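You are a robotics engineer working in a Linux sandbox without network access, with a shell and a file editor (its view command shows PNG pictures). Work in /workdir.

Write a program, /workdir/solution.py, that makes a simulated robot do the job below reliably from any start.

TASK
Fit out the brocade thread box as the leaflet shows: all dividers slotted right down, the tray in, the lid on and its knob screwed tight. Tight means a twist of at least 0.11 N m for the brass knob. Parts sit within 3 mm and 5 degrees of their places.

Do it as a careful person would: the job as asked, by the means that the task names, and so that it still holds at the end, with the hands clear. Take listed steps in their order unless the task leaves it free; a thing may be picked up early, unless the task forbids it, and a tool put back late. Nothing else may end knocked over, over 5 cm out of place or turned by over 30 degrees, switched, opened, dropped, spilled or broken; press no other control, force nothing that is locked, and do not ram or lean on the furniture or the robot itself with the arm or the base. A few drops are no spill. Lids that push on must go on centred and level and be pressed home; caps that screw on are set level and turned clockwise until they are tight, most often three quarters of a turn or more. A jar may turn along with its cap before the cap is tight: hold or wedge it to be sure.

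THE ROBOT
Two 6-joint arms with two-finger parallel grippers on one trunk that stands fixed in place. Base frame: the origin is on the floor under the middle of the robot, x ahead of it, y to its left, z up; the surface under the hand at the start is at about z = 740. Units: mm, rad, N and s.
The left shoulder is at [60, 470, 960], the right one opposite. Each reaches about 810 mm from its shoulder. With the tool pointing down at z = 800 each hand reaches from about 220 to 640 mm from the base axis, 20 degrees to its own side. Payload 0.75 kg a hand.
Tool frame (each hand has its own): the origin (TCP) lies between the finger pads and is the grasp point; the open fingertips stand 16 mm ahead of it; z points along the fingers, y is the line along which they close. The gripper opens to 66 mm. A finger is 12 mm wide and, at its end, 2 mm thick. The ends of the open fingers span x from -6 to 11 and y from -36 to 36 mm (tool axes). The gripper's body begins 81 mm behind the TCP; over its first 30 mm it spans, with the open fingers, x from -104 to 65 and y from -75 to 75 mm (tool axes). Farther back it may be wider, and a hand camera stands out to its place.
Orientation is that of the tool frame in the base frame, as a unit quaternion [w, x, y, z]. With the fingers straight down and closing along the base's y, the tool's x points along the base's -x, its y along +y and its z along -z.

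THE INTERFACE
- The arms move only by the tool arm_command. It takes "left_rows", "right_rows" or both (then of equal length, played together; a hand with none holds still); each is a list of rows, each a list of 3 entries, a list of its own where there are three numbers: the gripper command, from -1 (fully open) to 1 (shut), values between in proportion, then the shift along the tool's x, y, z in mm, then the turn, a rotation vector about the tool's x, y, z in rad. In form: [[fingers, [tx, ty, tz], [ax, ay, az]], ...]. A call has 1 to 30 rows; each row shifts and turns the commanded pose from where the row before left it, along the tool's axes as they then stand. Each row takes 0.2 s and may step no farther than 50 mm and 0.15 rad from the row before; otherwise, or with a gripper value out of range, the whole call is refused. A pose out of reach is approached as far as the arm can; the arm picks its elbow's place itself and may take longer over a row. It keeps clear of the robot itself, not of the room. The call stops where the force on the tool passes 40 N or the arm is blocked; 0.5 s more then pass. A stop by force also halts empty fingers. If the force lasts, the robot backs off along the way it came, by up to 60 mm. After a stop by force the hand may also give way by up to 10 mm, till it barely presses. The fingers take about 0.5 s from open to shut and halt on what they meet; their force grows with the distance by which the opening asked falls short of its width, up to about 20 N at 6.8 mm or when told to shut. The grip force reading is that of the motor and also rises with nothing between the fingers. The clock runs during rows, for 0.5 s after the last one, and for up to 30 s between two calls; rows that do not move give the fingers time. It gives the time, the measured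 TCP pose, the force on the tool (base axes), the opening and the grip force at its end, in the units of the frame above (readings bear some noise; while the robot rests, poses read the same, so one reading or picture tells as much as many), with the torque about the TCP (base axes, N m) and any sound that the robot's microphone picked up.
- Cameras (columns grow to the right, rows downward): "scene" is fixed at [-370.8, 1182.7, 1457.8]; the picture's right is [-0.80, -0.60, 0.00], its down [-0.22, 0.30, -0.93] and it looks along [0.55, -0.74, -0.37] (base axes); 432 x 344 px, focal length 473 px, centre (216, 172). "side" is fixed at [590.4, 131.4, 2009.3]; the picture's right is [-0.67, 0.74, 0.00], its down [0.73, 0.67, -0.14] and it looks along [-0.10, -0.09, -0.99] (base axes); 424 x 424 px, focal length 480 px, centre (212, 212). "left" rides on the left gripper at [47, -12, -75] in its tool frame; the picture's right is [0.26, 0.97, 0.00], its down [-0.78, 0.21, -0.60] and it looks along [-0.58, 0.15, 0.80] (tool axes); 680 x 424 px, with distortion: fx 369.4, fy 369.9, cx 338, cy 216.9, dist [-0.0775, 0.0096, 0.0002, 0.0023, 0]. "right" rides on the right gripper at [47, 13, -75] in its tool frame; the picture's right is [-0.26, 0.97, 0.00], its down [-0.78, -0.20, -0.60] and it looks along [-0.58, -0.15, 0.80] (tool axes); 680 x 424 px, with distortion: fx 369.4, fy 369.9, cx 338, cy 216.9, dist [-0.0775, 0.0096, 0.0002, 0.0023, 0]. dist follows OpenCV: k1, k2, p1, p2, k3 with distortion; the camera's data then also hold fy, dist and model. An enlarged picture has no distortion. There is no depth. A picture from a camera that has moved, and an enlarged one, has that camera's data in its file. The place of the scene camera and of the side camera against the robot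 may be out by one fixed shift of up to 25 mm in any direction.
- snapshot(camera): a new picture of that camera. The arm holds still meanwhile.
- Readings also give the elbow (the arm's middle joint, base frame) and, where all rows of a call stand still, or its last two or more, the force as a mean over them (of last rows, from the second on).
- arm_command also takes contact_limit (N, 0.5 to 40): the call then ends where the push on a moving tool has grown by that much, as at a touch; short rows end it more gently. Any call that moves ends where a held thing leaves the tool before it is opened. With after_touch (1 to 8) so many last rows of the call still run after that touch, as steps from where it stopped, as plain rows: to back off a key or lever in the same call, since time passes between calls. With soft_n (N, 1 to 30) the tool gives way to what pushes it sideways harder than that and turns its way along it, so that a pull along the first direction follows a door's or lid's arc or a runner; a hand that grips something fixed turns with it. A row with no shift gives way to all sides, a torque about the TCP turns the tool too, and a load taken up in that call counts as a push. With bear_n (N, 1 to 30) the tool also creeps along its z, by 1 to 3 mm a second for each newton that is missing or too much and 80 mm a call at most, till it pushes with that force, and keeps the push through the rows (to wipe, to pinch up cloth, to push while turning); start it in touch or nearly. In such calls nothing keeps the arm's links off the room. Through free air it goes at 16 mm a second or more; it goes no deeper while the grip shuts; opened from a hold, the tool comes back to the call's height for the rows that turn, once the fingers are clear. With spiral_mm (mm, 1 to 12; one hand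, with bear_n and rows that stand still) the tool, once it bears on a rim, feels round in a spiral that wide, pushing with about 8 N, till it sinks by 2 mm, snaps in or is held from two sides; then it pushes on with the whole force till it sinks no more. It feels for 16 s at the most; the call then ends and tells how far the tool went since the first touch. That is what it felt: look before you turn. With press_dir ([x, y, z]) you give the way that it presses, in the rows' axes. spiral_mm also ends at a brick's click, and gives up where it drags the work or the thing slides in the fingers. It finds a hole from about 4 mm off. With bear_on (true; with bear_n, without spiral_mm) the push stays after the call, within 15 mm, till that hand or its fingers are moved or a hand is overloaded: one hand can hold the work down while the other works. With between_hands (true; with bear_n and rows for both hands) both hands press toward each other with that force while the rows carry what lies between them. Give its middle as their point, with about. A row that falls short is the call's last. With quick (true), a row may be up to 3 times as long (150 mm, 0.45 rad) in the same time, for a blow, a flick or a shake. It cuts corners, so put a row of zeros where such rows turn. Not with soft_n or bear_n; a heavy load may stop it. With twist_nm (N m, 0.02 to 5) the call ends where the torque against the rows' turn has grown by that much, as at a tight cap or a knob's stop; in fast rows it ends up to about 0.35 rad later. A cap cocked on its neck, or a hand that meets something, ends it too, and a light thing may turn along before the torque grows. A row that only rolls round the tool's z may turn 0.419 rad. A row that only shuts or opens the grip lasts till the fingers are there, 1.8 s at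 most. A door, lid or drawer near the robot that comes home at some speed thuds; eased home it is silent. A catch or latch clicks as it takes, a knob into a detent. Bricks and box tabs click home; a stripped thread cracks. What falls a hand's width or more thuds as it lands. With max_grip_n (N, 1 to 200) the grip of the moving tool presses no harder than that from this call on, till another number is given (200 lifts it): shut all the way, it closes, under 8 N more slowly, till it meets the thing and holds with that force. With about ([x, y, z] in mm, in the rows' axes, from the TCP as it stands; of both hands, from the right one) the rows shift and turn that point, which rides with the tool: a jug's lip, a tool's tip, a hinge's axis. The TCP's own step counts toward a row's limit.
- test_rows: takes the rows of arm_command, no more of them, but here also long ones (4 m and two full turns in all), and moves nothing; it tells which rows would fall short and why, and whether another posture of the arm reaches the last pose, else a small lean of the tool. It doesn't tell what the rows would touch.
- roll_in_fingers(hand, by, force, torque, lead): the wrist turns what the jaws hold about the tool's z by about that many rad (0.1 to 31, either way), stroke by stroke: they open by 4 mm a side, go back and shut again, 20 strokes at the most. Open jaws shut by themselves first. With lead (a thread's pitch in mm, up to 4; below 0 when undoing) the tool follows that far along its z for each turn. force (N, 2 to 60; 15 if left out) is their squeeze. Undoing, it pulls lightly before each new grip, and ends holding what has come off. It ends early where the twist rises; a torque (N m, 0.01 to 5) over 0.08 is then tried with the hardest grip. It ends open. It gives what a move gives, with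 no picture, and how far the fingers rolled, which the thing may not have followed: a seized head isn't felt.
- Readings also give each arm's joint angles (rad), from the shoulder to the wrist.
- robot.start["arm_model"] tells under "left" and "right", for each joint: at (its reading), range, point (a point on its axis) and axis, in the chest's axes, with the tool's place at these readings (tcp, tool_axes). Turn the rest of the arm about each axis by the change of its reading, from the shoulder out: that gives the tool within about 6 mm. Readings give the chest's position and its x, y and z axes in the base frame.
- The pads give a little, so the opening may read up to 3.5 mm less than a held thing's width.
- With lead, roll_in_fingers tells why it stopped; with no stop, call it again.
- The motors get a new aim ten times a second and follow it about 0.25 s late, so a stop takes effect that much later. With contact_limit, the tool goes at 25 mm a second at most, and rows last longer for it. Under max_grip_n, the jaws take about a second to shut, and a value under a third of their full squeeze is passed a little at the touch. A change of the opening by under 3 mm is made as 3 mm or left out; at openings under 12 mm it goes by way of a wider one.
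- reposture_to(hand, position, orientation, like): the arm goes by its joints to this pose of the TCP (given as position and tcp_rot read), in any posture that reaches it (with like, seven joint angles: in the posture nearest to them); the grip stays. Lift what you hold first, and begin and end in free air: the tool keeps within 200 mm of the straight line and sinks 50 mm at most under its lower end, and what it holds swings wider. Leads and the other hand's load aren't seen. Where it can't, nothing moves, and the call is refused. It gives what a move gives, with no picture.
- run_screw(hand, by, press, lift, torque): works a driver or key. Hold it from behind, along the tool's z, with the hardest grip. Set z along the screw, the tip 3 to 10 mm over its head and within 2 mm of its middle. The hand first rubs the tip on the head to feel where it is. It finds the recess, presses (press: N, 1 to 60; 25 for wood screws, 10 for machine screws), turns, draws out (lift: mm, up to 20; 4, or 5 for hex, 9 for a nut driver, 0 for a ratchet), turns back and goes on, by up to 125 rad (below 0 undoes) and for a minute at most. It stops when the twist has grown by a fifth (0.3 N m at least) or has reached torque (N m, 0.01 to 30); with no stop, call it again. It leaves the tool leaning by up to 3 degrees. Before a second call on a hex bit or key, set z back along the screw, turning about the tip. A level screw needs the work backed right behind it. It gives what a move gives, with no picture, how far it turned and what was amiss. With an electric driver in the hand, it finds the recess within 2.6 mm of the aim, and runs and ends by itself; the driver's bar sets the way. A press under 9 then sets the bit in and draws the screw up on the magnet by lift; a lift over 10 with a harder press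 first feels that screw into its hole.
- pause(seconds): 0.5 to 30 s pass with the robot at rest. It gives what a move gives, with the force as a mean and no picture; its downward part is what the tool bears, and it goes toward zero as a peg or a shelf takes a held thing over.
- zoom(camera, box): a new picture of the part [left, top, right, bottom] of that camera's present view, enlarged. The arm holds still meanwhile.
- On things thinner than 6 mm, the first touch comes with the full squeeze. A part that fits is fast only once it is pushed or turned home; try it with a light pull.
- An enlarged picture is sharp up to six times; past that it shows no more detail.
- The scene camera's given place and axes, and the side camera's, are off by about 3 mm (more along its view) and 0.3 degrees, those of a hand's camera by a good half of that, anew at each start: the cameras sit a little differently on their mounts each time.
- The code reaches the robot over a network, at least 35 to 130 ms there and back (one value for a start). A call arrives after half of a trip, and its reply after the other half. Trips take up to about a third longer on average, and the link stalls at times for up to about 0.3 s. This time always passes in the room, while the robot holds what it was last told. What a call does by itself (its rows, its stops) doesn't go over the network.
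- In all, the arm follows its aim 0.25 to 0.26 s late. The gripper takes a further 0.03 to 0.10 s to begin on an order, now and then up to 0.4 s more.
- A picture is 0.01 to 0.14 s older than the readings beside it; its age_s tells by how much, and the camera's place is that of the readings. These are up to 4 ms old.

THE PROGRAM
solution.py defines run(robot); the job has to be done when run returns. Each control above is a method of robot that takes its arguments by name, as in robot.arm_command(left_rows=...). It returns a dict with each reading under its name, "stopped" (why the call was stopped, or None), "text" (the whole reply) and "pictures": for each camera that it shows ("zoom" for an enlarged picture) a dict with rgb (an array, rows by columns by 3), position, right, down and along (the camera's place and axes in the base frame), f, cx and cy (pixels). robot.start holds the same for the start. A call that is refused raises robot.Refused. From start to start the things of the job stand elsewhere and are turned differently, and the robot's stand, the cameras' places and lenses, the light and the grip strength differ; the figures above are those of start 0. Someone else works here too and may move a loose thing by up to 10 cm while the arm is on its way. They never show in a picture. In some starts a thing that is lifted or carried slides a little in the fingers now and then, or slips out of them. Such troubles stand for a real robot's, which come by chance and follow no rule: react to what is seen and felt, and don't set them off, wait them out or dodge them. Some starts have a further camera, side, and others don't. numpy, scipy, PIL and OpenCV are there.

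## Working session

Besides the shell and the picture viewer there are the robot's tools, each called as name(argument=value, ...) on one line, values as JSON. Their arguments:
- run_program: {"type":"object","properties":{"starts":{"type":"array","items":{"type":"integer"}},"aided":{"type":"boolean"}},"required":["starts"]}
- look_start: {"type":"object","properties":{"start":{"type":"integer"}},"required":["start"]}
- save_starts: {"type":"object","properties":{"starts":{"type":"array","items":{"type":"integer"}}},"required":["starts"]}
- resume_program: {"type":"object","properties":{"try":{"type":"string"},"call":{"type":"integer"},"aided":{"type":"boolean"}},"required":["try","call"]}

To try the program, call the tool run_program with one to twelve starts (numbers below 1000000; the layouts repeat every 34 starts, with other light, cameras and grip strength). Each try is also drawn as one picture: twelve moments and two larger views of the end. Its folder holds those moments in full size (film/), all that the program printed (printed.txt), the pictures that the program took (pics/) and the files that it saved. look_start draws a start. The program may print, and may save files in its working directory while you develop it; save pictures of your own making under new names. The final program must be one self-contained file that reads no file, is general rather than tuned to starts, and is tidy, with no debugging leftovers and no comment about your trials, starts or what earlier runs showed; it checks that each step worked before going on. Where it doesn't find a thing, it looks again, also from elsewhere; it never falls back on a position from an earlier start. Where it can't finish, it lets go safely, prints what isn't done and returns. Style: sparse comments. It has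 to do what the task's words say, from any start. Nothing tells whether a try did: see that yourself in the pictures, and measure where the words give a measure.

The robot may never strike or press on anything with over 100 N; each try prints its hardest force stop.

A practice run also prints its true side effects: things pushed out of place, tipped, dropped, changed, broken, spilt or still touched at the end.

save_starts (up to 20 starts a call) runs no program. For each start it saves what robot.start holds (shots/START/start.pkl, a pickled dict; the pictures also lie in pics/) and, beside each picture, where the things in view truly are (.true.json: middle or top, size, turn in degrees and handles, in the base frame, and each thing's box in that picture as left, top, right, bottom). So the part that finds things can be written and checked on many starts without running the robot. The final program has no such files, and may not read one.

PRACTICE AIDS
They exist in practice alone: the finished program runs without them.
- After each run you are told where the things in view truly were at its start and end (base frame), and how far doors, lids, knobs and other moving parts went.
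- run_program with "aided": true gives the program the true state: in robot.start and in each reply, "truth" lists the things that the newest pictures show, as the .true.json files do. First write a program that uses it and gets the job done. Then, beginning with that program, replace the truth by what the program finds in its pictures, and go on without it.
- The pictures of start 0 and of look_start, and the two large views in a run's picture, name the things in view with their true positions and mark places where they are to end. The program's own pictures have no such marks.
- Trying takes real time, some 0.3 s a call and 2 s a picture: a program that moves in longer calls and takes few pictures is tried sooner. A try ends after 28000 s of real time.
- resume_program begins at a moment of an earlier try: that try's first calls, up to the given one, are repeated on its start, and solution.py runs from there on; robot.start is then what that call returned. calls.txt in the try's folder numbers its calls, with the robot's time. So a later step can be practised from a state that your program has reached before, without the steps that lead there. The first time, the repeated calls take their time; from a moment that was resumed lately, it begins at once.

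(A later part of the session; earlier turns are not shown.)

```bash
cd /workdir && cat src/e_*.py
```

```text
# ---------------------------------------------------------------- the work cell

BOARD_TOP, BOARD_HEIGHT, LID_REST, TIPS = 746., 6., 12., 16.
CLEAR = BOARD_TOP + BOX[2] + 80
# The board's outline in the frame of its rack, whose x points toward the box.
BOARD = np.array([(-140., -190.), (660., 190.)])
OVERVIEWS = {'right': ((520, -20), (380, -140), (470, -320)), 'left': ((520, 20), (360, 140), (500, 300))}
# For each part that is searched for: the steps in mm and degrees, the slack in pixels, and the least score, count and tint.
SEARCH = {'box': (10, 6, 7, .7, 170, -9), 'tray': (10, 6, 7, .42, 130, .2), 'lid': (10, 6, 7, .58, 70, 1.4),
          'knob': (4, 180, 3, .55, 18, -9), 'long': (6, 4, 5, .66, 120, .12)}
COUNTS = {'long': 2, 'cross': 3, 'low': 3}
FALLEN = spread(4., [12., 2., 3.])


class Thing:
    """A part and its pose, which is kept against whatever carries it: an arm, another thing or nothing."""

    def __init__(self, kind, T=np.eye(4), carrier=None):
        self.kind, self.hold, self.shape, self.carrier = kind, kind, SHAPES[kind], carrier
        self.resting, self.done, self.origin = True, False, T
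        self.put(T)

    @property
    def T(self):
        return self.rel if self.carrier is None else self.carrier.T @ self.rel

    @property
    def p(self):
        return self.T[:3, 3]

    @property
    def middle(self):
        return apply(self.T, self.shape.middle)

    def put(self, T):
        self.rel = T if self.carrier is None else inv(self.carrier.T) @ T

    def attach(self, carrier):
        T, self.carrier = self.T, carrier
        self.put(T)

    def corners(self):
        return apply(self.T, self.shape.corners)


def gap(a, b, shifts=np.zeros(3)):
    """The distance between two things' footprints, with the first moved by each of the shifts."""
    axes = np.vstack([level(t.T)[:3, :2].T for t in (a, b)])
    A, B, moved = a.corners() @ axes.T, b.corners() @ axes.T, shifts @ axes.T
    return np.maximum(A.min(0) + moved - B.max(0), B.min(0) - A.max(0) - moved).max(-1)


def grid(lo, hi, step, z=0.):
    return np.array(list(product(np.arange(lo[0], hi[0], step), np.arange(lo[1], hi[1], step), [z])), float)


def level(T, height=0.):
    """T set upright about the point at that height."""
    return turned(apply(T, (0, 0, height)) - height * UP, yaw_of(T))


def doubt(view, T, mm, deg):
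    """The covariance of a pose T that comes from not knowing the camera's."""
    return carried(spread(mm, deg), inv(view.T) @ T)


def calibrate(arms, sightings, places):
    """Finds the arms' errors and the places where the box has stood, and how far each sighting is off.

    A sighting is an arm, its joints, the number of the place, the box in the camera's frame and the covariance of that."""
    n = len(ERRORS)
    weights = [np.linalg.cholesky(np.linalg.inv(cov + carried(spread(.35, .07), Z))).T for *_, Z, cov in sightings]

    def unpack(x):
        errors = {arm: x[i * n:i * n + n] * ERRORS for i, arm in enumerate(arms)}
        return errors, [turned((u, v, BOARD_TOP + 2 * x[2 * n]), yaw) for u, v, yaw in x[2 * n + 1:].reshape(-1, 3)]

    def misses(x):
        errors, boxes = unpack(x)
        return np.array([W @ offset(arm.camera(q, errors[arm]) @ Z, boxes[k])
                         for (arm, q, k, Z, _), W in zip(sightings, weights)])

    x = np.concatenate([arm.errors / ERRORS for arm in arms] + [[0]] + [np.r_[T[:2, 3], yaw_of(T)] for T in places])
    x = least_squares(lambda x: np.r_[misses(x).ravel(), x[:2 * n + 1]], x, loss='soft_l1', f_scale=2., max_nfev=12).x
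    errors, places[:] = unpack(x)
    for arm in arms:
        arm.errors = errors[arm]
    return np.linalg.norm(misses(x), axis=1)


class Cell:
    """The two arms and what they know of the things on the board."""

    def __init__(self, robot):
        self.robot = robot
        self.left, self.right = self.arms = [Arm(robot, name) for name in HANDS]
        self.things, self.rack, self.floor = [], None, BOARD_TOP
        self.box, self.tray, self.lid, self.knob = (Thing(kind) for kind in ('box', 'tray', 'lid', 'knob'))
        self.sightings, self.places, self.rest, self.watched = [], [], None, None
        self.left.mate, self.right.mate = self.right, self.left

    def nearer(self, p):
        return self.left if p[1] > 0 else self.right

    def of_kind(self, kind):
        return [t for t in self.things if t.kind == kind]

    def inside(self, P):
        """How far within the board's outline the points are."""
        P = apply(inv(self.rack.T), P)[..., :2]
        return np.minimum(P - BOARD[0], BOARD[1] - P).min(-1)

    def ground(self, thing, P):
        """The height of what a thing stands on at each of these places; one that has fallen may be on the box or the lid."""
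        z = np.full(len(P), self.floor) - (BOARD_HEIGHT * (self.inside(P) < -8) if self.rack else 0)
        if thing is self.lid:
            z[np.linalg.norm((P - self.rest.p)[:, :2], axis=1) < 50 if self.rest else ...] = self.floor + LID_REST
        if self.rest and thing in (self.tray, self.lid, self.knob):
            under, size = (self.lid, LID) if thing is self.knob else (self.box, BOX)
            z[(np.abs(apply(inv(under.T), P)[:, :2]) < size[:2] / 2).all(1)] = under.p[2] + size[2]
        return z

    def grounded(self, view, thing, T):
        """The pose T of a standing thing, moved along the sight line to the height of what it stands on."""
        z, top = self.ground(thing, T[None, :3, 3])[0], thing.shape.corners[-1, 2]
        point = apply(T, top * UP)
        T = pose(view.on_plane(view.project(point), z + top)[0] - point) @ T
        return level(T, RAIL[2] / 2 if thing.kind in DIVIDERS else top)

    def rise(self, arm, z=CLEAR):
        T = arm.tool(arm.goal)
        if T[2, 3] < z - 1:
            arm.glide(arm.drawn_in(raised(T, z - T[2, 3])), 25, 0, 0)

    def park(self, *arms):
        for arm in arms:
            T = pose(arm.shoulder + [230, -40 * arm.side, 90], pointing(0))
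            if np.linalg.norm(arm.T[:3, 3] - T[:3, 3]) > 30:
                self.rise(arm)
                arm.travel(T)

    def survey(self, arm, aim, turn=0., distance=520., steep=62., points=None):
        """A picture of the board about that point."""
        self.park(arm.mate)
        self.rise(arm)
        p = np.r_[aim[:2], BOARD_TOP]
        poses = [arm.viewpoint(p, arm.bearing(p) + np.radians(turn), np.radians(steep - i), distance) for i in range(0, 25, 6)]
        arm.travel(next((T for T in poses if arm.stretch(T) < REACH - 5 and arm.can(T)), arm.drawn_in(poses[2])))
        return arm.look(points)

    def measure(self, view, thing, own=(2., 1.5), camera=(1.5, .4), tries=2, T=None, more=()):
        """Fits a thing that lies about at T. own is a covariance, or mm and degrees along the board."""
        T = thing.T if T is None else T
        if np.ndim(own) == 1:
            own = spread([own[0], own[0], .4], [.15, .15, own[1]])
        hiding = [(t.shape.blocks, t.T) for t in self.things if t is not thing] + [(GRIPPER, view.other)]
        return fit([view, *more], thing.shape, T, own + doubt(view, T, *camera), hiding, tries)

    def spot(self, view, thing, near=None):
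        """The pose at which a view best shows a thing standing on the board, or None."""
        step, turn, slack, score, count, tinted = SEARCH[thing.kind]
        spots = grid((200, -600), (820, 560), step)
        spots[:, 2] = self.ground(thing, spots)
        if near is not None:
            spots = spots[np.linalg.norm((spots - near)[:, :2], axis=1) < 70]
        if self.rack:
            spots = spots[(self.inside(spots) > -70) & (apply(inv(self.rack.T), spots)[:, 1] < BOARD[1, 1] + 10)]
        best, high = Fit(None, None), spots[:, 2] > self.floor + LID_REST + 1
        for places, aloft in ((spots[~high], False), (spots[high], True)):
            for T in islice(sweep(view, thing.shape, places, np.radians(np.arange(0, 180, turn)), slack), 8):
                found = self.measure(view, thing, (.6 * step, min(.6 * turn, 4)), (3., .8) if self.places else (6., 2.), T=T)
                if not found.good(score, count) or found.score * found.count <= best.score * best.count:
                    continue
                # The brocade has round flowers of the knob's size and colour.
                if aloft and thing is self.knob and speckle(view, apply(found.T, KNOB[1] * UP), 9.) > .03:
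                    continue
                if thing.shape.hue is None or tint(view, thing.shape, found.T) @ thing.shape.hue > tinted:
                    best = found
        return best.T

    def searching(self, thing, views):
        """Pictures in which to look for a thing: those at hand, where it last was, and then all over."""
        yield from views
        for turn in (0, 25, -25):
            if thing in self.things:
                yield self.survey(self.nearer(thing.p), thing.p, turn)
            for arm in self.arms[::1 if thing.kind in DIVIDERS else -1]:
                for aim in OVERVIEWS[arm.name]:
                    yield self.survey(arm, aim, turn)

    def find(self, thing, views=()):
        """Finds a thing that stands on the board; a second look, aimed at it, has to bear it out."""
        for view in self.searching(thing, views):
            T = self.spot(view, thing)
            if T is not None:
                view = self.survey(self.nearer(T[:3, 3]), T[:3, 3], 0, 300 if thing is self.knob else 450)
                T = self.spot(view, thing, T[:3, 3])
            if T is not None:
                thing.put(self.grounded(view, thing, T))
                if thing not in self.things:
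                    self.things.append(thing)
                return view
        raise Trouble(f'the {thing.kind} was not found')

    def best_fallen(self, views, card, poses, least=(.5, 50)):
        """The best fit of a divider from any of these poses that has its colour and isn't one of its fellows, or None."""
        loose, options = carried(FALLEN, pose(-card.shape.middle)), [(-np.inf, None)]
        fellows = [t.middle for t in self.of_kind(card.kind) if t is not card]
        for T in poses:
            T = self.measure(views[0], card, loose, (1., .3), T=T, more=views[1:]).T
            fits = [self.measure(view, card, spread(1., .5), (1., .3), T=T) for view in views]
            T = between(fits[0].T, fits[-1].T, .5)
            p, bottom = apply(T, card.shape.middle), apply(T, card.shape.corners)[:, 2].min()
            possible = np.linalg.norm(fellows - p, axis=1).min() > 14 and bottom > self.floor - BOARD_HEIGHT - 8
            if possible and all(found.good(*least) for found in fits):
                if max(tint(view, card.shape, T) @ card.shape.hue for view in views) > .12:
                    options.append((sum(found.score for found in fits) - np.linalg.norm((p - card.middle)[:2]) / 1000, T))
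        return max(options, key=lambda o: o[0])[1]

    def find_fallen(self, card):
        """Finds a divider that has fallen, whether it stands, leans or lies."""
        middle, spots = card.shape.middle, grid((200, -200), (820, 560), 6, self.floor + RAIL[2] / 2)
        spots, turns = spots[self.inside(spots) > -70], np.radians(np.arange(0, 180, 5))
        for view in self.searching(card, ()):
            poses = [T for lie in (pose(), pose((0, middle[2], 0), rot([np.pi / 2, 0, 0])))
                     for T in islice(sweep(view, card.shape, spots, turns, 5, lie), 12)]
            T = self.best_fallen([view], card, [card.T] + poses, (.45, 40))
            if T is not None:
                p, corners = apply(T, middle), apply(T, 1.3 * card.shape.corners)
                views = [self.survey(self.nearer(p), p, turn, 330, steep, corners) for turn, steep in ((-20, 70), (20, 50))]
                T = self.best_fallen(views, card, [T @ about(middle, (a, 0, 0)) for a in np.arange(12) * np.pi / 6])
            if T is not None:
                card.put(max((T, T @ about(middle, (np.pi, 0, 0))), key=lambda U: sum(slotted(v, card.kind, U) for v in views)))
                card.resting = False
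                return
        raise Trouble(f'a {card.kind} divider was not found again')

    def cards_beside(self, view, T):
        """The dividers, as worth, kind and pose, that best fill a row of slots in which one of them stands at T."""
        fits, sure = {}, {0: level(T)}
        for slot in sorted(range(-7, 8), key=abs):
            near = min(sure, key=lambda s: abs(s - slot))
            for kind in COUNTS:
                found = self.measure(view, Thing(kind), (1.5, .5), (1., .3), T=sure[near] @ pose((0, 40 * (slot - near), 0)))
                worth = found.score * min(found.count / 40, 1) + .5 * min(tint(view, SHAPES[kind], found.T) @ HUES[kind], .3)
                fits[slot, kind] = worth, kind, level(found.T)
            worth, _, U = max((fits[slot, kind] for kind in COUNTS), key=lambda f: f[0])
            if worth > .65:
                sure[slot] = U
        kinds, rows = [kind for kind, n in COUNTS.items() for _ in range(n)], []
        for first in range(-7, 1):
            table = [[fits[first + i, kind] for kind in kinds] for i in range(len(kinds))]
            order = linear_sum_assignment([[-f[0] for f in line] for line in table])[1]
            rows.append([line[k] for line, k in zip(table, order)])
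        return max(rows, key=lambda row: sum(f[0] for f in row))

    def find_rack(self, views=()):
        """Finds the dividers, and from their row the rack and the board."""
        first = Thing('long')
        view = self.find(first, views)
        self.things.remove(first)
        for turn, least in ((0, .62), (-20, .55), (20, .5), (-40, .45), (0, .42), (None, .4)):
            cards = self.cards_beside(view, self.measure(view, first, (4., 1.5)).T)
            log('cards', [(round(float(w), 2), k) for w, k, _ in cards])  #dev
            worths = np.array([card[0] for card in cards])
            if worths.min() > least and np.median(worths) > .65:
                places, weights = np.array([T[:3, 3] for _, _, T in cards]), worths ** 2
                along, middle = np.polyfit(RACK_SLOTS, places, 1, w=weights)
                T = turned(np.r_[middle[:2], self.floor], np.arctan2(-along[0], along[1]))
                self.rack = Thing('rack', T if apply(inv(T), self.box.p)[0] > 0 else T @ turned((0, 0, 0), np.pi))
                self.things.append(self.rack)
                self.things += [Thing(kind, T @ pose((0, y, 0)), self.rack) for (_, kind, _), y in zip(cards, RACK_SLOTS)]
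                return
            if turn is not None:
                aim = max([first.p] + [T[:3, 3] for w, _, T in cards if w > .65], key=lambda p: p[0]) - (185, 0, 0)
                view = self.survey(self.nearer(aim), aim, turn, 480, 52)
        raise Trouble('the dividers were not all found')

    def calibration_views(self, arm, box):
        target, way = box.p + 50 * UP, arm.bearing(box.p)
        for turn, elevation, distance, roll in ((0, 50, 360, 0), (-28, 42, 380, 25), (0, 36, 300, -40), (0, 66, 290, 55),
                                                (30, 52, 320, 0), (10, 68, 380, -50), (-10, 48, 470, 45), (0, 58, 240, -10)):
            for flatter in (0, 8, 16, 24):
                T = arm.viewpoint(target, way + np.radians(turn), np.radians(elevation - flatter), distance, np.radians(roll))
                if T[2, 3] > BOARD_TOP + 150 and arm.stretch(T) < REACH - 10 and arm.joints(T) is not None:
                    yield T
                    break

    def calibrate(self):
        """Looks at the box from several postures of each arm and works out the arms' errors."""
        box, least = self.box, 3 if self.places else 5
        for _ in range(3):
            sightings, places = list(self.sightings), self.places + [box.T]
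            for arm in self.arms:
                self.park(arm.mate)
                self.rise(arm)
                for T in islice(self.calibration_views(arm, Thing('box', box.T)), 6 if self.places else 8):
                    arm.travel(T)
                    view = arm.look()
                    seen = sum(s[0] is arm for s in sightings)
                    found = self.measure(view, box, camera=(4., 1.2) if seen > 1 else (8., 3.), tries=4)
                    if found.good(.66, 120):
                        sightings.append((arm, view.q, len(self.places), inv(view.T) @ found.T, found.cov))
                        if seen < 2:
                            calibrate(self.arms, sightings, places)
                            box.put(places[-1])
            if sightings:
                sightings = [s for s, miss in zip(sightings, calibrate(self.arms, sightings, places)) if miss < 6]
            if all(sum(s[0] is arm and s[2] == len(self.places) for s in sightings) >= least for arm in self.arms):
                calibrate(self.arms, sightings, places)
                if self.places:
                    self.rack.put(places[0] @ inv(self.places[0]) @ self.rack.T)
                box.put(places[-1])
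                self.floor, self.sightings, self.places = box.p[2], sightings, places
                return
            self.find(box)
        raise Trouble('the cameras could not be matched to the arms')

    def look_around(self):
        views = {}
        for arm in self.arms:
            views[arm] = [self.survey(arm, aim) for aim in OVERVIEWS[arm.name][::-1]]
            arm.find_mount(views[arm])
        self.find(self.box, views[self.right][::-1] + views[self.left][::-1])
        self.calibrate()
        for arm in self.arms:
            for view in views[arm]:
                view.T = arm.camera(view.q)
        self.find_rack(views[self.left] + views[self.right])
        for thing in (self.tray, self.lid, self.knob):
            self.find(thing, views[self.right] + views[self.left])
        for thing in (self.box, self.tray, self.lid, self.knob):
            thing.attach(self.rack)
        self.rest = copy(self.lid)
```

```bash
cd /workdir && sed -n 1,290p src/f_*.py
```

```text
# ---------------------------------------------------------------- handling

IN_HAND = spread([2., 1., 2.], [1., 3., 1.])
STEADY = spread([.8, .5, .8], [.5, 1.5, .4])
SLID = spread([5., 1., 5.], [1., 8., 2.])
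LEANING = carried(spread(0., [4., 0., 0.]), pose((0, 0, -RAIL[2] / 2)))
# Where a hand looks from, against its grasp, before it takes a divider from the other.
PEEKS = np.array([about((0, 0, TIPS), (.45, 0, 0)) @ pose((80, 0, -180)), backed(pose(), 55)])
FINGERTIP = np.array([(-3, 0, TIPS), (9, 0, TIPS)])
BY_EDGES = ' by edges'
# For each part: the height of what is pinched, how deep the fingers take it, its width between them,
# the most that they may lean, and how far over its seat it has to pass.
HOLDS = {'long': (40., 30., CARD, 36, 88.), 'cross': (40., 30., CARD, 21, 88.), 'low': (22., 12., CARD, 27, 45.),
         'tray': (SPINE_TOP, 18., CARD, 36, 48.), 'lid': (LID[2] + STUD, 9., 6., 45, 22.),
         'knob': (KNOB[1], 12., KNOB[0], 36, 26.), 'lid by knob': (LID[2] + KNOB[1], 11., KNOB[0], 36, 22.),
         **{kind + BY_EDGES: (height, height, height, 24, 0.) for kind, (_, height, _, _) in DIVIDERS.items()}}
# For each divider: the height in its base at which it enters its slots, and how askew it passes the box's rim.
ENTRIES = {'long': (LEDGE - .5, 14.), 'cross': (FLOOR + 19.5, 17.), 'low': (TRAY_FLOOR + 13.5, 0.)}
SEATS = {'long': [pose((0, y, FLOOR)) for y in LONG_AT], 'cross': [turned((x, 0, FLOOR), np.pi / 2) for x in CROSS_AT],
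         'tray': [pose((0, 0, LEDGE))], 'low': [turned((x, 0, TRAY_FLOOR), np.pi / 2) for x in CROSS_AT],
         'lid': [pose((0, 0, BOX[2] - PLUG))], 'knob': [pose((0, 0, LID[2]))]}
# Twists in N m: the first is enough if the fingers then slip, the second is aimed at.
FIRM, TIGHT = .13, .2


def pinch(point, yaw, lean, middle=3.):
    """The tool's pose with the middle of its fingertips at that point; lean is in degrees."""
    return pose(point, pointing(yaw, np.radians(lean))) @ pose((-middle, 0, -TIPS))


def turns_of(kind, seat):
    n = 8 if kind == 'knob' else 2
    return np.array([seat @ turned((0, 0, 0), 2 * np.pi * i / n) for i in range(n)])


def edge_grasps(kind):
    """Ways to take a lying divider by its edges, from either face, and what each costs."""
    length, height, _, _ = DIVIDERS[kind]
    ways = list(product((0, length / 2 - 11, 11 - length / 2), (1, -1), (0, np.pi), (0, 8, 16, 24)))
    grasps = [pose((x, 0, height / 2), rot([face * np.pi / 2, 0, 0])) @ pinch(-5 * UP, yaw, lean) for x, face, yaw, lean in ways]
    return np.array(grasps), np.array([abs(x) / 10 + lean / 4 for x, _, _, lean in ways])


def end_grasp(kind):
    """A pinch on a divider's end, along its length."""
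    length, height, _, _ = DIVIDERS[kind]
    return pose((length / 2 - 20, 0, height / 2), rot([0, np.pi / 2, 0])) @ pinch((0, 0, 0), np.pi, 0)


@cache
def grasps_of(kind, upright=False):
    """Ways to pinch a part, in its own frame, and what each costs."""
    if kind.endswith(BY_EDGES):
        return edge_grasps(kind.removesuffix(BY_EDGES))
    top, depth, _, most, _ = HOLDS[kind]
    turns, step = (2, 3) if kind in DIVIDERS or kind == 'tray' else (24, 9)
    grasps, costs = [], []
    for yaw, lean in product(np.arange(turns) * 2 * np.pi / turns, [0] if upright else range(0, most + 1, step)):
        a = np.radians(lean)
        point = rot([0, 0, yaw]) @ [depth / 2 * np.tan(a), 0, top - depth + 6 * np.sin(a)]
        grasps.append(pinch(point, yaw, lean, 0. if kind == 'knob' else 3.))
        costs.append((lean - (0 if kind == 'knob' else 9)) ** 2 / 25)
    return np.array(grasps), np.array(costs)


def clashes(T, width, points, margin=5.):
    """Whether a hand at T, open that wide, would meet any of the points."""
    blocks = GRIPPER + [[[-margin, -margin - width / 2, -margin], [margin, margin + width / 2, 0]]]
    P = apply(inv(T), points)[:, None]
    return ((P > blocks[:, 0]) & (P < blocks[:, 1])).all(2).any()


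class Hands(Cell):
    """Picking up, lining up and setting down."""

    def watch(self, eye, height=80., lower=0.):
        """Brings the idle hand's camera to where it sees the box and what is held over it."""
        target = self.box.p + height * UP
        for azimuth, elevation in ((52, 42), (62, 42), (42, 42), (72, 45), (62, 34), (52, 52), (80, 36)):
            T = eye.viewpoint(target, -eye.side * np.radians(azimuth), np.radians(elevation - lower), 400)
            if eye.can(T):
                if np.linalg.norm(eye.T[:3, 3] - T[:3, 3]) > 25:
                    self.rise(eye)
                    eye.travel(T)
                    eye.glide(T)
                    self.watched = None
                return
        raise Trouble('there is no place to watch the box from')

    def approach(self, arm, T):
        """Goes to T, or as near it as the arm reaches, from high enough to pass over everything."""
        self.rise(arm)
        heights = (CLEAR - T[2, 3], 0) if T[2, 3] < CLEAR - 25 else (0,)
        arm.travel(*[arm.drawn_in(raised(T, z)) for z in heights])

    def leave(self, arm):
        arm.glide(arm.drawn_in(raised(arm.tool(arm.goal), 45), 0), 12, 0, 0)
        arm.width = OPEN
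        self.rise(arm)

    def check(self, arm, part, mm, deg):
        """Measures a part from where the hand is."""
        view = arm.look(part.corners())
        found = self.measure(view, part, self.looseness(part, mm, deg), (.8, .15))
        if not found.good(.45, 12):
            raise Lost(f'the {part.kind} is not where it was')
        part.put(self.grounded(view, part, found.T) if part.resting else found.T)

    def looseness(self, part, mm, deg):
        if not part.resting:
            return spread(mm, 2 * deg)
        return spread([mm, mm, .4], [.15, .15, deg]) + LEANING * (part.kind in DIVIDERS)

    def take(self, arm, part, grasp):
        _, depth, width, _, _ = HOLDS[part.hold]
        way = yaw_of(part.T @ grasp) + np.pi
        if part.kind in DIVIDERS:
            way += np.sign(wrap(arm.bearing(part.p) - way)) * np.radians(50)
        elif part.kind != 'tray':
            way = arm.bearing(part.p)
        distance = 330 if part.kind in ('tray', 'lid') else 270
        views = [arm.drawn_in(arm.viewpoint(part.p + 15 * UP, w, np.radians(55), distance)) for w in (way, arm.bearing(part.p))]
        self.approach(arm, next((T for T in views if arm.can(T)), views[-1]))
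        self.check(arm, part, 4., 2.)
        self.approach(arm, raised(part.T @ grasp, depth + 40))
        self.check(arm, part, *((2., .7) if part.kind == 'lid' else (.7, .3)))
        T, part.origin = part.T @ grasp, part.T
        by_edges = part.hold.endswith(BY_EDGES)
        if by_edges:
            ground = self.ground(part, part.middle[None])[0]
            part.put(raised(part.T, max(ground + CARD / 2 - part.middle[2], 0)))
            T = raised(T, max(ground - 1.5 - apply(T, FINGERTIP)[:, 2].min(), 0))
        arm.grip(width + 14)
        free = arm.settle(raised(T, depth + 5)) and arm.settle(T, 6, (1.5, 1.5, 1.5, 1, 1, 1), 4)
        if not free and arm.T[2, 3] > T[2, 3] + 5:
            raise Lost(f'something is in the way over the {part.kind}')
        log('at grasp', showd(offset(T, arm.T)))  #dev
        if part.kind == 'tray':
            found = self.measure(arm.look(), part, (1., .5), (1., .3))
            if found.shown > 25 and found.score < .3:
                raise Lost('the tray has moved')
        arm.grip(0, gentle=by_edges)
        log('shut', arm.opening, arm.force)  #dev
        self.take_hold(arm, part)
        arm.glide(raised(T, 20), 4, rest=4)
        log('lift', arm.opening, showd(offset(raised(T, 20), arm.T)), arm.force)  #dev
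        self.rise(arm)

    def take_hold(self, arm, part):
        """Notes that the shut fingers hold a part, which they have drawn to the middle between them."""
        top, depth, width, _, _ = HOLDS[part.hold]
        if not arm.holds(width):
            raise Lost(f'the fingers missed the {part.kind}')
        part.attach(arm)
        part.rel = pose((0, -apply(part.rel, (0, 0, top - depth / 2))[1], 0)) @ part.rel
        part.resting, arm.load = False, width

    def meet(self, card, grasp):
        """Holds a divider out to the other hand, which is to take it by that grasp; either end may count as its front."""
        giver, taker = card.carrier, card.carrier.mate
        ways = product((300, 380, 460), (-60, 0, 60), (1060, 1130, 1200), (-.5, 0, .5), (.5, .8, 1.1), np.arange(12) * np.pi / 6)
        gives = np.array([pose(p, pointing(giver.bearing(p) + yaw, lean) @ rot([0, 0, roll])) for *p, yaw, lean, roll in ways])
        rels = turns_of(card.kind, card.rel)
        steps = rels @ grasp
        takes = gives[:, None] @ steps
        apart = np.linalg.norm(steps[:, :3, 3] - 120 * (steps[:, :3, 2] - UP), axis=1)
        costs = giver.unease(gives)[:, None] + taker.unease(takes) + 2 * (apart.max() - apart)
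        for index in np.argsort(costs, axis=None)[:np.isfinite(costs).sum()]:
            i, g = np.unravel_index(index, costs.shape)
            if giver.can(gives[i], backed(gives[i], 120)) and taker.can(takes[i, g], *takes[i, g] @ PEEKS):
                log('meeting', costs[i, g], apart, g, gives[i][:3, 3], gives[i][:3, 2], takes[i, g][:3, 2], giver.joints(gives[i]), taker.joints(takes[i, g]))  #dev
                card.rel = rels[g]
                self.park(taker)
                giver.travel(gives[i])
                giver.settle(gives[i])
                return
        raise Trouble('the hands have no place to meet')

    def hand_over(self, card, grasp):
        """Passes a divider to the other hand, which pinches its faces."""
        giver, taker = card.carrier, card.carrier.mate
        self.meet(card, grasp)
        taker.travel(card.T @ grasp @ PEEKS[0])
        for _ in range(3):
            for peek, own in zip(PEEKS, (spread(4., 2.), spread([.5, 1.5, .5], .7))):
                taker.glide(card.T @ grasp @ peek, 15)
                found = self.measure(taker.look(card.corners()), card, own, (.3, .1), 4)
                if found.good(.45, 20):
                    card.put(found.T)
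            T = card.T @ grasp
            truly(self, card, 'offered')  #dev
            taker.grip(CARD + 22)
            taker.settle(backed(T, 40), 8)
            taker.settle(T, 6)
            taker.grip(0)
            log('passed', taker.opening, showd(offset(T, taker.T)), taker.force, giver.force)  #dev
            if taker.holds(CARD):
                giver.grip(giver.load + 16)
                card.hold = card.kind
                card.origin = raised(card.T, self.box.p[2] + BOX[2] - card.corners()[:, 2].min())
                self.take_hold(taker, card)
                truly(self, card, 'taken')  #dev
                giver.glide(backed(giver.tool(giver.goal), 110), 12, 0, 0)
                giver.width = OPEN
                return self.park(giver)
            taker.grip(OPEN)
            taker.glide(backed(T, 55))
        raise Trouble(f'the {taker.name} hand could not take a divider over')

    def let_go(self, arm, part, base, seat):
        arm.grip(HOLDS[part.hold][2] + 11)
        part.carrier, part.rel = base, seat

    def sight(self, eye, base, part=None, own=IN_HAND):
        """Measures the box, the base in it and a part, all in one picture."""
        view = eye.look(np.vstack([self.box.corners(), (part or base).corners()]))
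        for spreads in ((2.5, 1.5), (7., 4.)):
            found = self.measure(view, self.box, spreads, (.3, .08) if self.watched is eye else (1., .3))
            if found.good(.55, 40):
                self.box.put(found.T)
                self.watched = eye
                break
        if base is self.tray:
            found = self.measure(view, base, (.7, .3), (.1, .03))
            if found.good(.5, 60):
                base.put(found.T)
        if part is None:
            return True
        if part.carrier in self.arms:
            pads = pose((0, 0, -10)) @ part.rel
            found = self.measure(view, part, carried(own, pads), (.3, .1))
            if not found.good(.6, 25):
                slid = self.measure(view, part, carried(SLID, pads), (.3, .1), 4)
                found = slid if slid.score > found.score + .1 else found
        else:
            found = self.measure(view, part, own, (.3, .1))
        if found.good(.45, 25):
            part.put(found.T)
        return found.good(.45, 25)

    def bring(self, part, T, pace=5., within=(1., 1., 2., .6, .6, .4), tries=2):
        """Settles the hand so that the part in it is at T."""
        return part.carrier.settle(T @ inv(part.rel), pace, within, tries, T)

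    def slot_in(self, arm, card, base, seat):
        """Lines a divider up at the mouths of its slots and lets it slide down them."""
        entry, skew = ENTRIES[card.kind]
        skew *= np.sign(wrap(arm.bearing(base.p) - yaw_of(base.T @ seat @ inv(card.rel)) - np.pi))
        rim = self.box.p[2] + BOX[2] - base.p[2]

        def at(z, yaw=0., aside=0.):
            return base.T @ raised(seat, z - seat[2, 3]) @ turned((0, aside, 0), np.radians(yaw))

        def tell(s):  #dev
            log(s, showd(offset(base.T @ seat, card.T)), arm.force, arm.opening)  #dev
        self.approach(arm, at(rim + 50, skew) @ inv(card.rel))
        self.bring(card, at(rim + 12, skew), 10, (2, 2, 3, 1, 1, 1))
        self.sight(arm.mate, base, card)
        tell('hover')  #dev
        if skew:
            self.bring(card, at(rim + 4, skew), tries=1)
            self.bring(card, at(LEDGE + 6, skew))
            self.bring(card, at(LEDGE + 6), 8, tries=1)
            self.sight(arm.mate, base, card, STEADY)
            tell('square seen')  #dev
        for aside in (0, 0, 2, -2, 3.5, -3.5):
            self.bring(card, at(entry + 4, 0, aside), within=(1, .8, 2, 1, 1, .4))
            self.bring(card, at(entry, 0, aside), within=(1, .7, 1.8, 1, 1, .4), tries=6)
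            tell('in')  #dev
            hold = inv(card.rel)
            if self.drop(arm, card, base, seat, aside):
                if card.kind == 'low':
                    self.straighten(arm, card, hold)
                return self.leave(arm)
            card.put(at(entry + 1, 0, aside))
            self.take_hold(arm, card)
            self.sight(arm.mate, base, card, SLID)
            tell('held again')  #dev
        self.let_go(arm, card, base, inv(base.T) @ card.T)
        self.leave(arm)

    def drop(self, arm, card, base, seat, aside):
        """Lets a divider go and feels whether it has gone down; if not, the fingers end shut on it."""
        hold = inv(card.rel)
        # With the fingertips 5 mm over where the card's top belongs, they shut on nothing once it is down.
        depth = HOLDS[card.kind][0] - apply(hold, FINGERTIP)[:, 2].min()
        over = base.T @ seat @ pose((0, aside, depth + 5))
        self.let_go(arm, card, base, seat)
```

```bash
cd /workdir && sed -n 291,530p src/f_*.py
```

```text
        for again in range(3):
            if again:
                arm.glide(raised(arm.tool(arm.goal), -4), 2, rest=4)
                arm.grip(CARD + 11)
            if again or card.kind != 'long':
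                arm.settle(over @ hold, 5, (2, .7, 1.8, 1, 1, .4), 4, over)
            arm.grip(0)
            log('feel', arm.opening, showd(offset(over, arm.T @ inv(hold))))  #dev
            if arm.opening < 1:
                return True
        return False

    def straighten(self, arm, card, hold):
        """Pinches a low divider beside the tray's spine, as it can lean in its slot."""
        T = card.T @ pose((22 * np.sign(hold[0, 0]), 0, 0)) @ hold
        arm.grip(CARD + 11)
        arm.glide(raised(T, HOLDS['low'][1] + 5), 6, rest=0)
        arm.settle(raised(T, 1), 4, (2.5, .6, 2, 1, 1, 1), 4, card.T)
        arm.grip(0)
        log('straighten', arm.opening, showd(offset(card.T, arm.T @ inv(T) @ card.T)), arm.force)  #dev
        arm.grip(CARD + 11)

    def lower_in(self, arm, tray, box, seat):
        """Sets the tray into the box: one corner first, then level along each of the two walls there."""
        half, dip = TRAY[:2] / 2, 9.
        signs = np.sign(apply(inv(box.T), arm.shoulder)[:2])
        corner = seat[:3, :3].T @ np.r_[signs * half, 0]
        tilt = np.array([-signs[1] / half[1], signs[0] / half[0], 0]) * (dip + 6) / 2

        def at(z, gaps, shares):
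            place = np.r_[signs * (BOX[:2] / 2 - WALL - gaps), z]
            return box.T @ pose(place, rot(tilt * np.r_[shares, 0]) @ seat[:3, :3]) @ pose(-corner)

        def tell(s):  #dev
            log(s, showd(offset(box.T @ seat, tray.T)), arm.force, arm.opening)  #dev
        self.hover(arm, tray, at(BOX[2] + 40, 1, (0, 0)))
        tell('hover')  #dev
        push = 2.
        for _ in range(5):
            self.bring(tray, at(BOX[2] + 6, 5, (1, 1)), 8)
            self.sight(arm.mate, box, tray, STEADY)
            self.bring(tray, at(BOX[2] - dip, 5, (1, 1)), 4, (1.2, 1.2, 1.5, .6, .6, .3), 5)
            tell('dipped')  #dev
            for gaps, shares in (((5, -1), (1, 1)), ((5, -push - .5), (0, 1)), ((-1, -push), (0, 1)), ((-3, -push), (0, 0))):
                self.bring(tray, at(BOX[2] - dip, np.array(gaps), shares), 1.5, (1.5, 1.5, 2, 1, 1, 1))
            self.sight(arm.mate, box, tray)
            tell('level seen')  #dev
            # A long side that has stayed as high as the rim rides on it.
            near, far = apply(inv(box.T) @ tray.T, np.outer([1, -1], corner * [0, 1, 0]))[:, 2]
            log('sides', push, round(near, 1), round(far, 1))  #dev
            if max(near, far) < BOX[2] - 3.5:
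                break
            push += 1.2 if far > near else -1.6
            self.bring(tray, at(BOX[2] + 8, 1, (0, 0)), 4, tries=1)
        self.bring(tray, box.T @ raised(seat, 4), 4, tries=1)
        tell('down')  #dev
        self.let_go(arm, tray, box, seat)
        self.leave(arm)

    def hover(self, arm, part, T):
        """Shows a part to the other hand's camera, high over the box."""
        self.approach(arm, T @ inv(part.rel))
        arm.settle(arm.tool(arm.goal), tries=1)
        self.sight(arm.mate, self.box, part)

    def put_lid(self, arm, lid, box, seat):
        """Rests the lid on the rim with one corner dipped in, and rubs it toward that corner and back till it drops."""
        inward = np.r_[np.sign(apply(inv(box.T), arm.shoulder)[:2]), 0]
        tilt = rot(np.r_[-inward[1] / TRAY[1], inward[0] / TRAY[0], 0] * 9)
        # The dark lid shows its edges only well clear of the dark box.
        self.hover(arm, lid, box.T @ raised(seat, 105))
        self.bring(lid, box.T @ pose(-4 * inward + (BOX[2] + 14) * UP, tilt @ seat[:3, :3]), 8, (1.2, 1.2, 2, .8, .8, .4), 4)
        arm.rub(3.)
        log('down', showd(offset(box.T @ seat, lid.T)), arm.force, arm.opening)  #dev
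        for share in (3.5, -3, 0):
            arm.rub(3., (apply(box.T, share * inward) - lid.p) * [1, 1, 0], 12)
            log('rub', showd(offset(box.T @ seat, lid.T)), arm.force, arm.opening)  #dev
        self.let_go(arm, lid, box, seat)
        self.leave(arm)

    def over_lid(self, arm, p):
        """The upright pose, at the wrist's present angle, in which the hand holds a knob that stands at p."""
        return pinch(p + NECK * UP, yaw_of(arm.tool(arm.goal)) + np.pi, 0, 0.)

    def true_up(self, arm, knob, lid):
        """Stands the knob on the lid and pinches it crosswise, which leaves it upright and in the middle of the hand."""
        spot = apply(lid.T, LID[2] * UP) + 36 * unit((arm.shoulder - lid.p) * [1, 1, 0])
        arm.wind(0.)
        T = self.over_lid(arm, spot)
        arm.settle(raised(T, 24), 10, (2, 2, 3, 1, 1, 2), 2)
        arm.settle(raised(T, 7), 6, (1, 1, 1.5, .5, .5, 2))
        arm.glide(raised(T, -4), 1.5)
        tell(self, arm, 'stood')  #dev
        for angle in (0., np.pi / 2):
            self.let_go(arm, knob, lid, inv(lid.T) @ turned(np.r_[knob.p[:2], spot[2]], 0))
            arm.wind(angle)
            arm.settle(self.over_lid(arm, knob.p), 3, (.7, .7, 1, .5, .5, 2), 4)
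            arm.grip(0)
            log('pinch', arm.opening, showd(offset(self.over_lid(arm, knob.p), arm.T)))  #dev
            self.take_hold(arm, knob)
        arm.glide(raised(arm.T, 25), 5, 0, 0)

    def find_stud(self, arm, lid, deg=1.):
        """Measures the lid with the hand's own camera, at four angles of the wrist."""
        arm.settle(arm.drawn_in(self.over_lid(arm, lid.p + 90 * UP), 0), 10, (2, 2, 3, 1, 1, 2), 2)
        views = []
        for angle in (2.4, .8, -.8, -2.4):
            arm.wind(angle)
            views.append(arm.look())
        found = self.measure(views[0], lid, (2.5, deg), (1., .2), 4, more=views[1:])
        if found.good(.35, 40):
            self.box.put(turned(np.r_[found.T[:2, 3], lid.p[2]], yaw_of(found.T)) @ inv(lid.rel))

    def tug(self, arm, knob, lid, lift):
        """Lifts the knob a little and tells from the lid's pattern what share of that way the lid has stayed behind."""
        before = arm.look()
        z0 = arm.T[2, 3]  #dev
        arm.glide(raised(arm.T, lift), 1.5)
        after = arm.look()
        a, b = (view.smooth.mean(2).astype(np.uint8) for view in (before, after))
        mask = 1 - cv2.dilate(before.hidden, np.ones((25, 25), np.uint8))
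        cv2.circle(mask, np.int32(after.project(apply(knob.T, 12 * UP))).tolist(), 90, 0, -1)
        spots = cv2.goodFeaturesToTrack(a, 200, .05, 8, mask=mask)
        if spots is None:
            return 1.
        spots = spots[:, 0]
        P = before.on_plane(spots, lid.p[2] + LID[2])
        flow, due = cv2.calcOpticalFlowPyrLK(a, b, spots, None)[0] - spots, after.project(P) - spots
        on_lid = (np.abs(apply(inv(lid.T), P)[:, :2]) < LID[:2] / 2 - 5).all(1)
        shares = ((flow * due).sum(1) / (due * due).sum(1))[on_lid]
        log('tug', len(shares), 'lift %.1f' % (arm.T[2, 3] - z0), np.percentile(shares, [10, 50, 90]), arm.force)  #dev
        return np.median(shares) if len(shares) else 1.

    def start_thread(self, arm, knob, lid):
        """Lowers the knob over the stud and turns it, till a light pull shows that the thread has caught."""
        for attempt in range(14):
            if attempt % 2 == 0:
                self.true_up(arm, knob, lid)
                self.find_stud(arm, lid)
            aside = rot([0, 0, 2.4 * attempt]) @ [1.2 * (attempt > 2), 0, LID[2]]
            T = self.over_lid(arm, apply(lid.T, aside))
            T = pose(apply(T, (0, 0, TIPS + NECK)) - apply(T, knob.rel[:3, 3])) @ T
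            arm.settle(raised(T, STUD + 12), 6, (.7, .7, 1.5, .5, .5, 2))
            arm.settle(raised(T, STUD + 4), 2, (.4, .4, 1.5, .5, .5, 2), 6)
            tell(self, arm, 'over')  #dev
            arm.glide(raised(T, 3), 1.5, rest=4)
            tell(self, arm, 'down')  #dev
            T = about(apply(T, knob.rel[:3, 3]), -1.6 * UP) @ T
            arm.glide(raised(T, 3), 14, rest=4)
            tell(self, arm, 'turned')  #dev
            behind = self.tug(arm, knob, lid, 6)
            if .25 < behind < .85:
                behind = self.tug(arm, knob, lid, 4)
            if behind < .5:
                arm.glide(raised(T, 5), 1.5)
                return
            arm.glide(raised(T, STUD + 12), 4, rest=2)
        raise Trouble('the knob does not start on its stud')

    def screw_on(self, arm, knob, lid, seat):
        """Sets the knob on its stud, runs it down in strokes and tightens it."""
        self.approach(arm, lid.T @ raised(seat, 45) @ inv(knob.rel))
        self.start_thread(arm, knob, lid)
        tell(self, arm, 'caught'); leans(self, 'caught')  #dev
        p = np.r_[knob.p[:2], lid.p[2] + LID[2] + 1]
        self.let_go(arm, knob, lid, seat)
        for _ in range(12):
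            self.rewind(arm, p)
            arm.grip(0)
            if not arm.holds(KNOB[0]):
                raise Lost('the knob has come off its stud')
            snug = arm.roll(2 * WRIST, .3, 3., twist_nm=.06)
            log('stroke', bool(snug), arm.opening, arm.twist, arm.force, np.round(arm.T[:3, 3] - p, 1))  #dev
            arm.grip(KNOB[0] + 11)
            if snug and self.tighten(arm, p):
                # The box may have turned along with the knob.
                self.find_stud(arm, lid, 5.)
                return self.leave(arm)
        raise Lost('the knob does not get tight')

    def rewind(self, arm, p):
        """Turns the open hand back about the knob at p."""
        arm.wind(-WRIST)
        arm.settle(self.over_lid(arm, p), 5, (1, 1, 1.5, .5, .5, 2), 5)

    def tighten(self, arm, p):
        """Turns a snug knob in small steps; true if the twist has risen far enough over that of the empty hand."""
        self.rewind(arm, p)
        idle = []
        for _ in range(3):
            arm.roll(.1)
            idle.append(arm.twist)
        arm.grip(0)
        twists, tight = [], False
        while len(twists) < 24 and not tight:
            arm.roll(.05, sink=.3 if twists else 4.)
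            twists.append(arm.twist - max(np.median(idle), .02))
            tight = sum(t > TIGHT for t in twists) > 1 or sum(t > FIRM for t in twists) > 5
        log('tighten', idle, np.round(twists, 2))  #dev
        arm.grip(KNOB[0] + 11)
        return tight

    def set_down(self, arm, part, T):
        """Stands a part on the board at T."""
        self.approach(arm, raised(T, 40) @ inv(part.rel))
        self.bring(part, raised(T, 8), 8, (2, 2, 2, 1, 1, 2))
        arm.rub(2.)
        self.let_go(arm, part, self.rack, inv(self.rack.T) @ turned(np.r_[part.p[:2], T[2, 3]], yaw_of(part.T)))
        part.resting = True
        self.leave(arm)

    def push(self, arm, card, shift, T):
        """Slides a lying divider by that shift, with the shut fingertips on the middle of its face; T turns the hand."""
        T = pose(card.middle + CARD / 2 * UP - apply(T, (3, 0, TIPS))) @ T
        self.approach(arm, raised(T, 50))
        arm.grip(0)
        arm.settle(raised(T, 5), 6)
        arm.rub(3.)
        arm.rub(3., shift, 12)
        self.leave(arm)

    def drag(self, arm, thing, grasp, width, path):
        """Pinches a wall or a rail of that width and slides the thing through the poses of the path."""
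        T = thing.T @ grasp
        self.approach(arm, raised(T, 45))
        arm.grip(width + 17)
        if not (arm.settle(raised(T, 24)) and arm.settle(T, 6, (1.5, 1.5, 1.5, 1, 1, 1))):
            raise Trouble(f'something is in the way over the {thing.kind}')
        arm.grip(0)
        log('pinched', thing.kind, arm.opening, showd(offset(T, arm.T)), arm.force)  #dev
        if arm.opening > 1:
            hold = inv(arm.T) @ thing.T
            for U in path:
                arm.glide(raised(U @ inv(hold), -1), 6, rest=4 if U is path[-1] else 0)
            T = arm.T @ hold
            log('dragged', show(T), 'aim', show(path[-1]), arm.opening, arm.force)  #dev
            thing.put(turned(np.r_[T[:2, 3], thing.p[2]], yaw_of(T)))
        arm.grip(width + 17)
        self.leave(arm)
```

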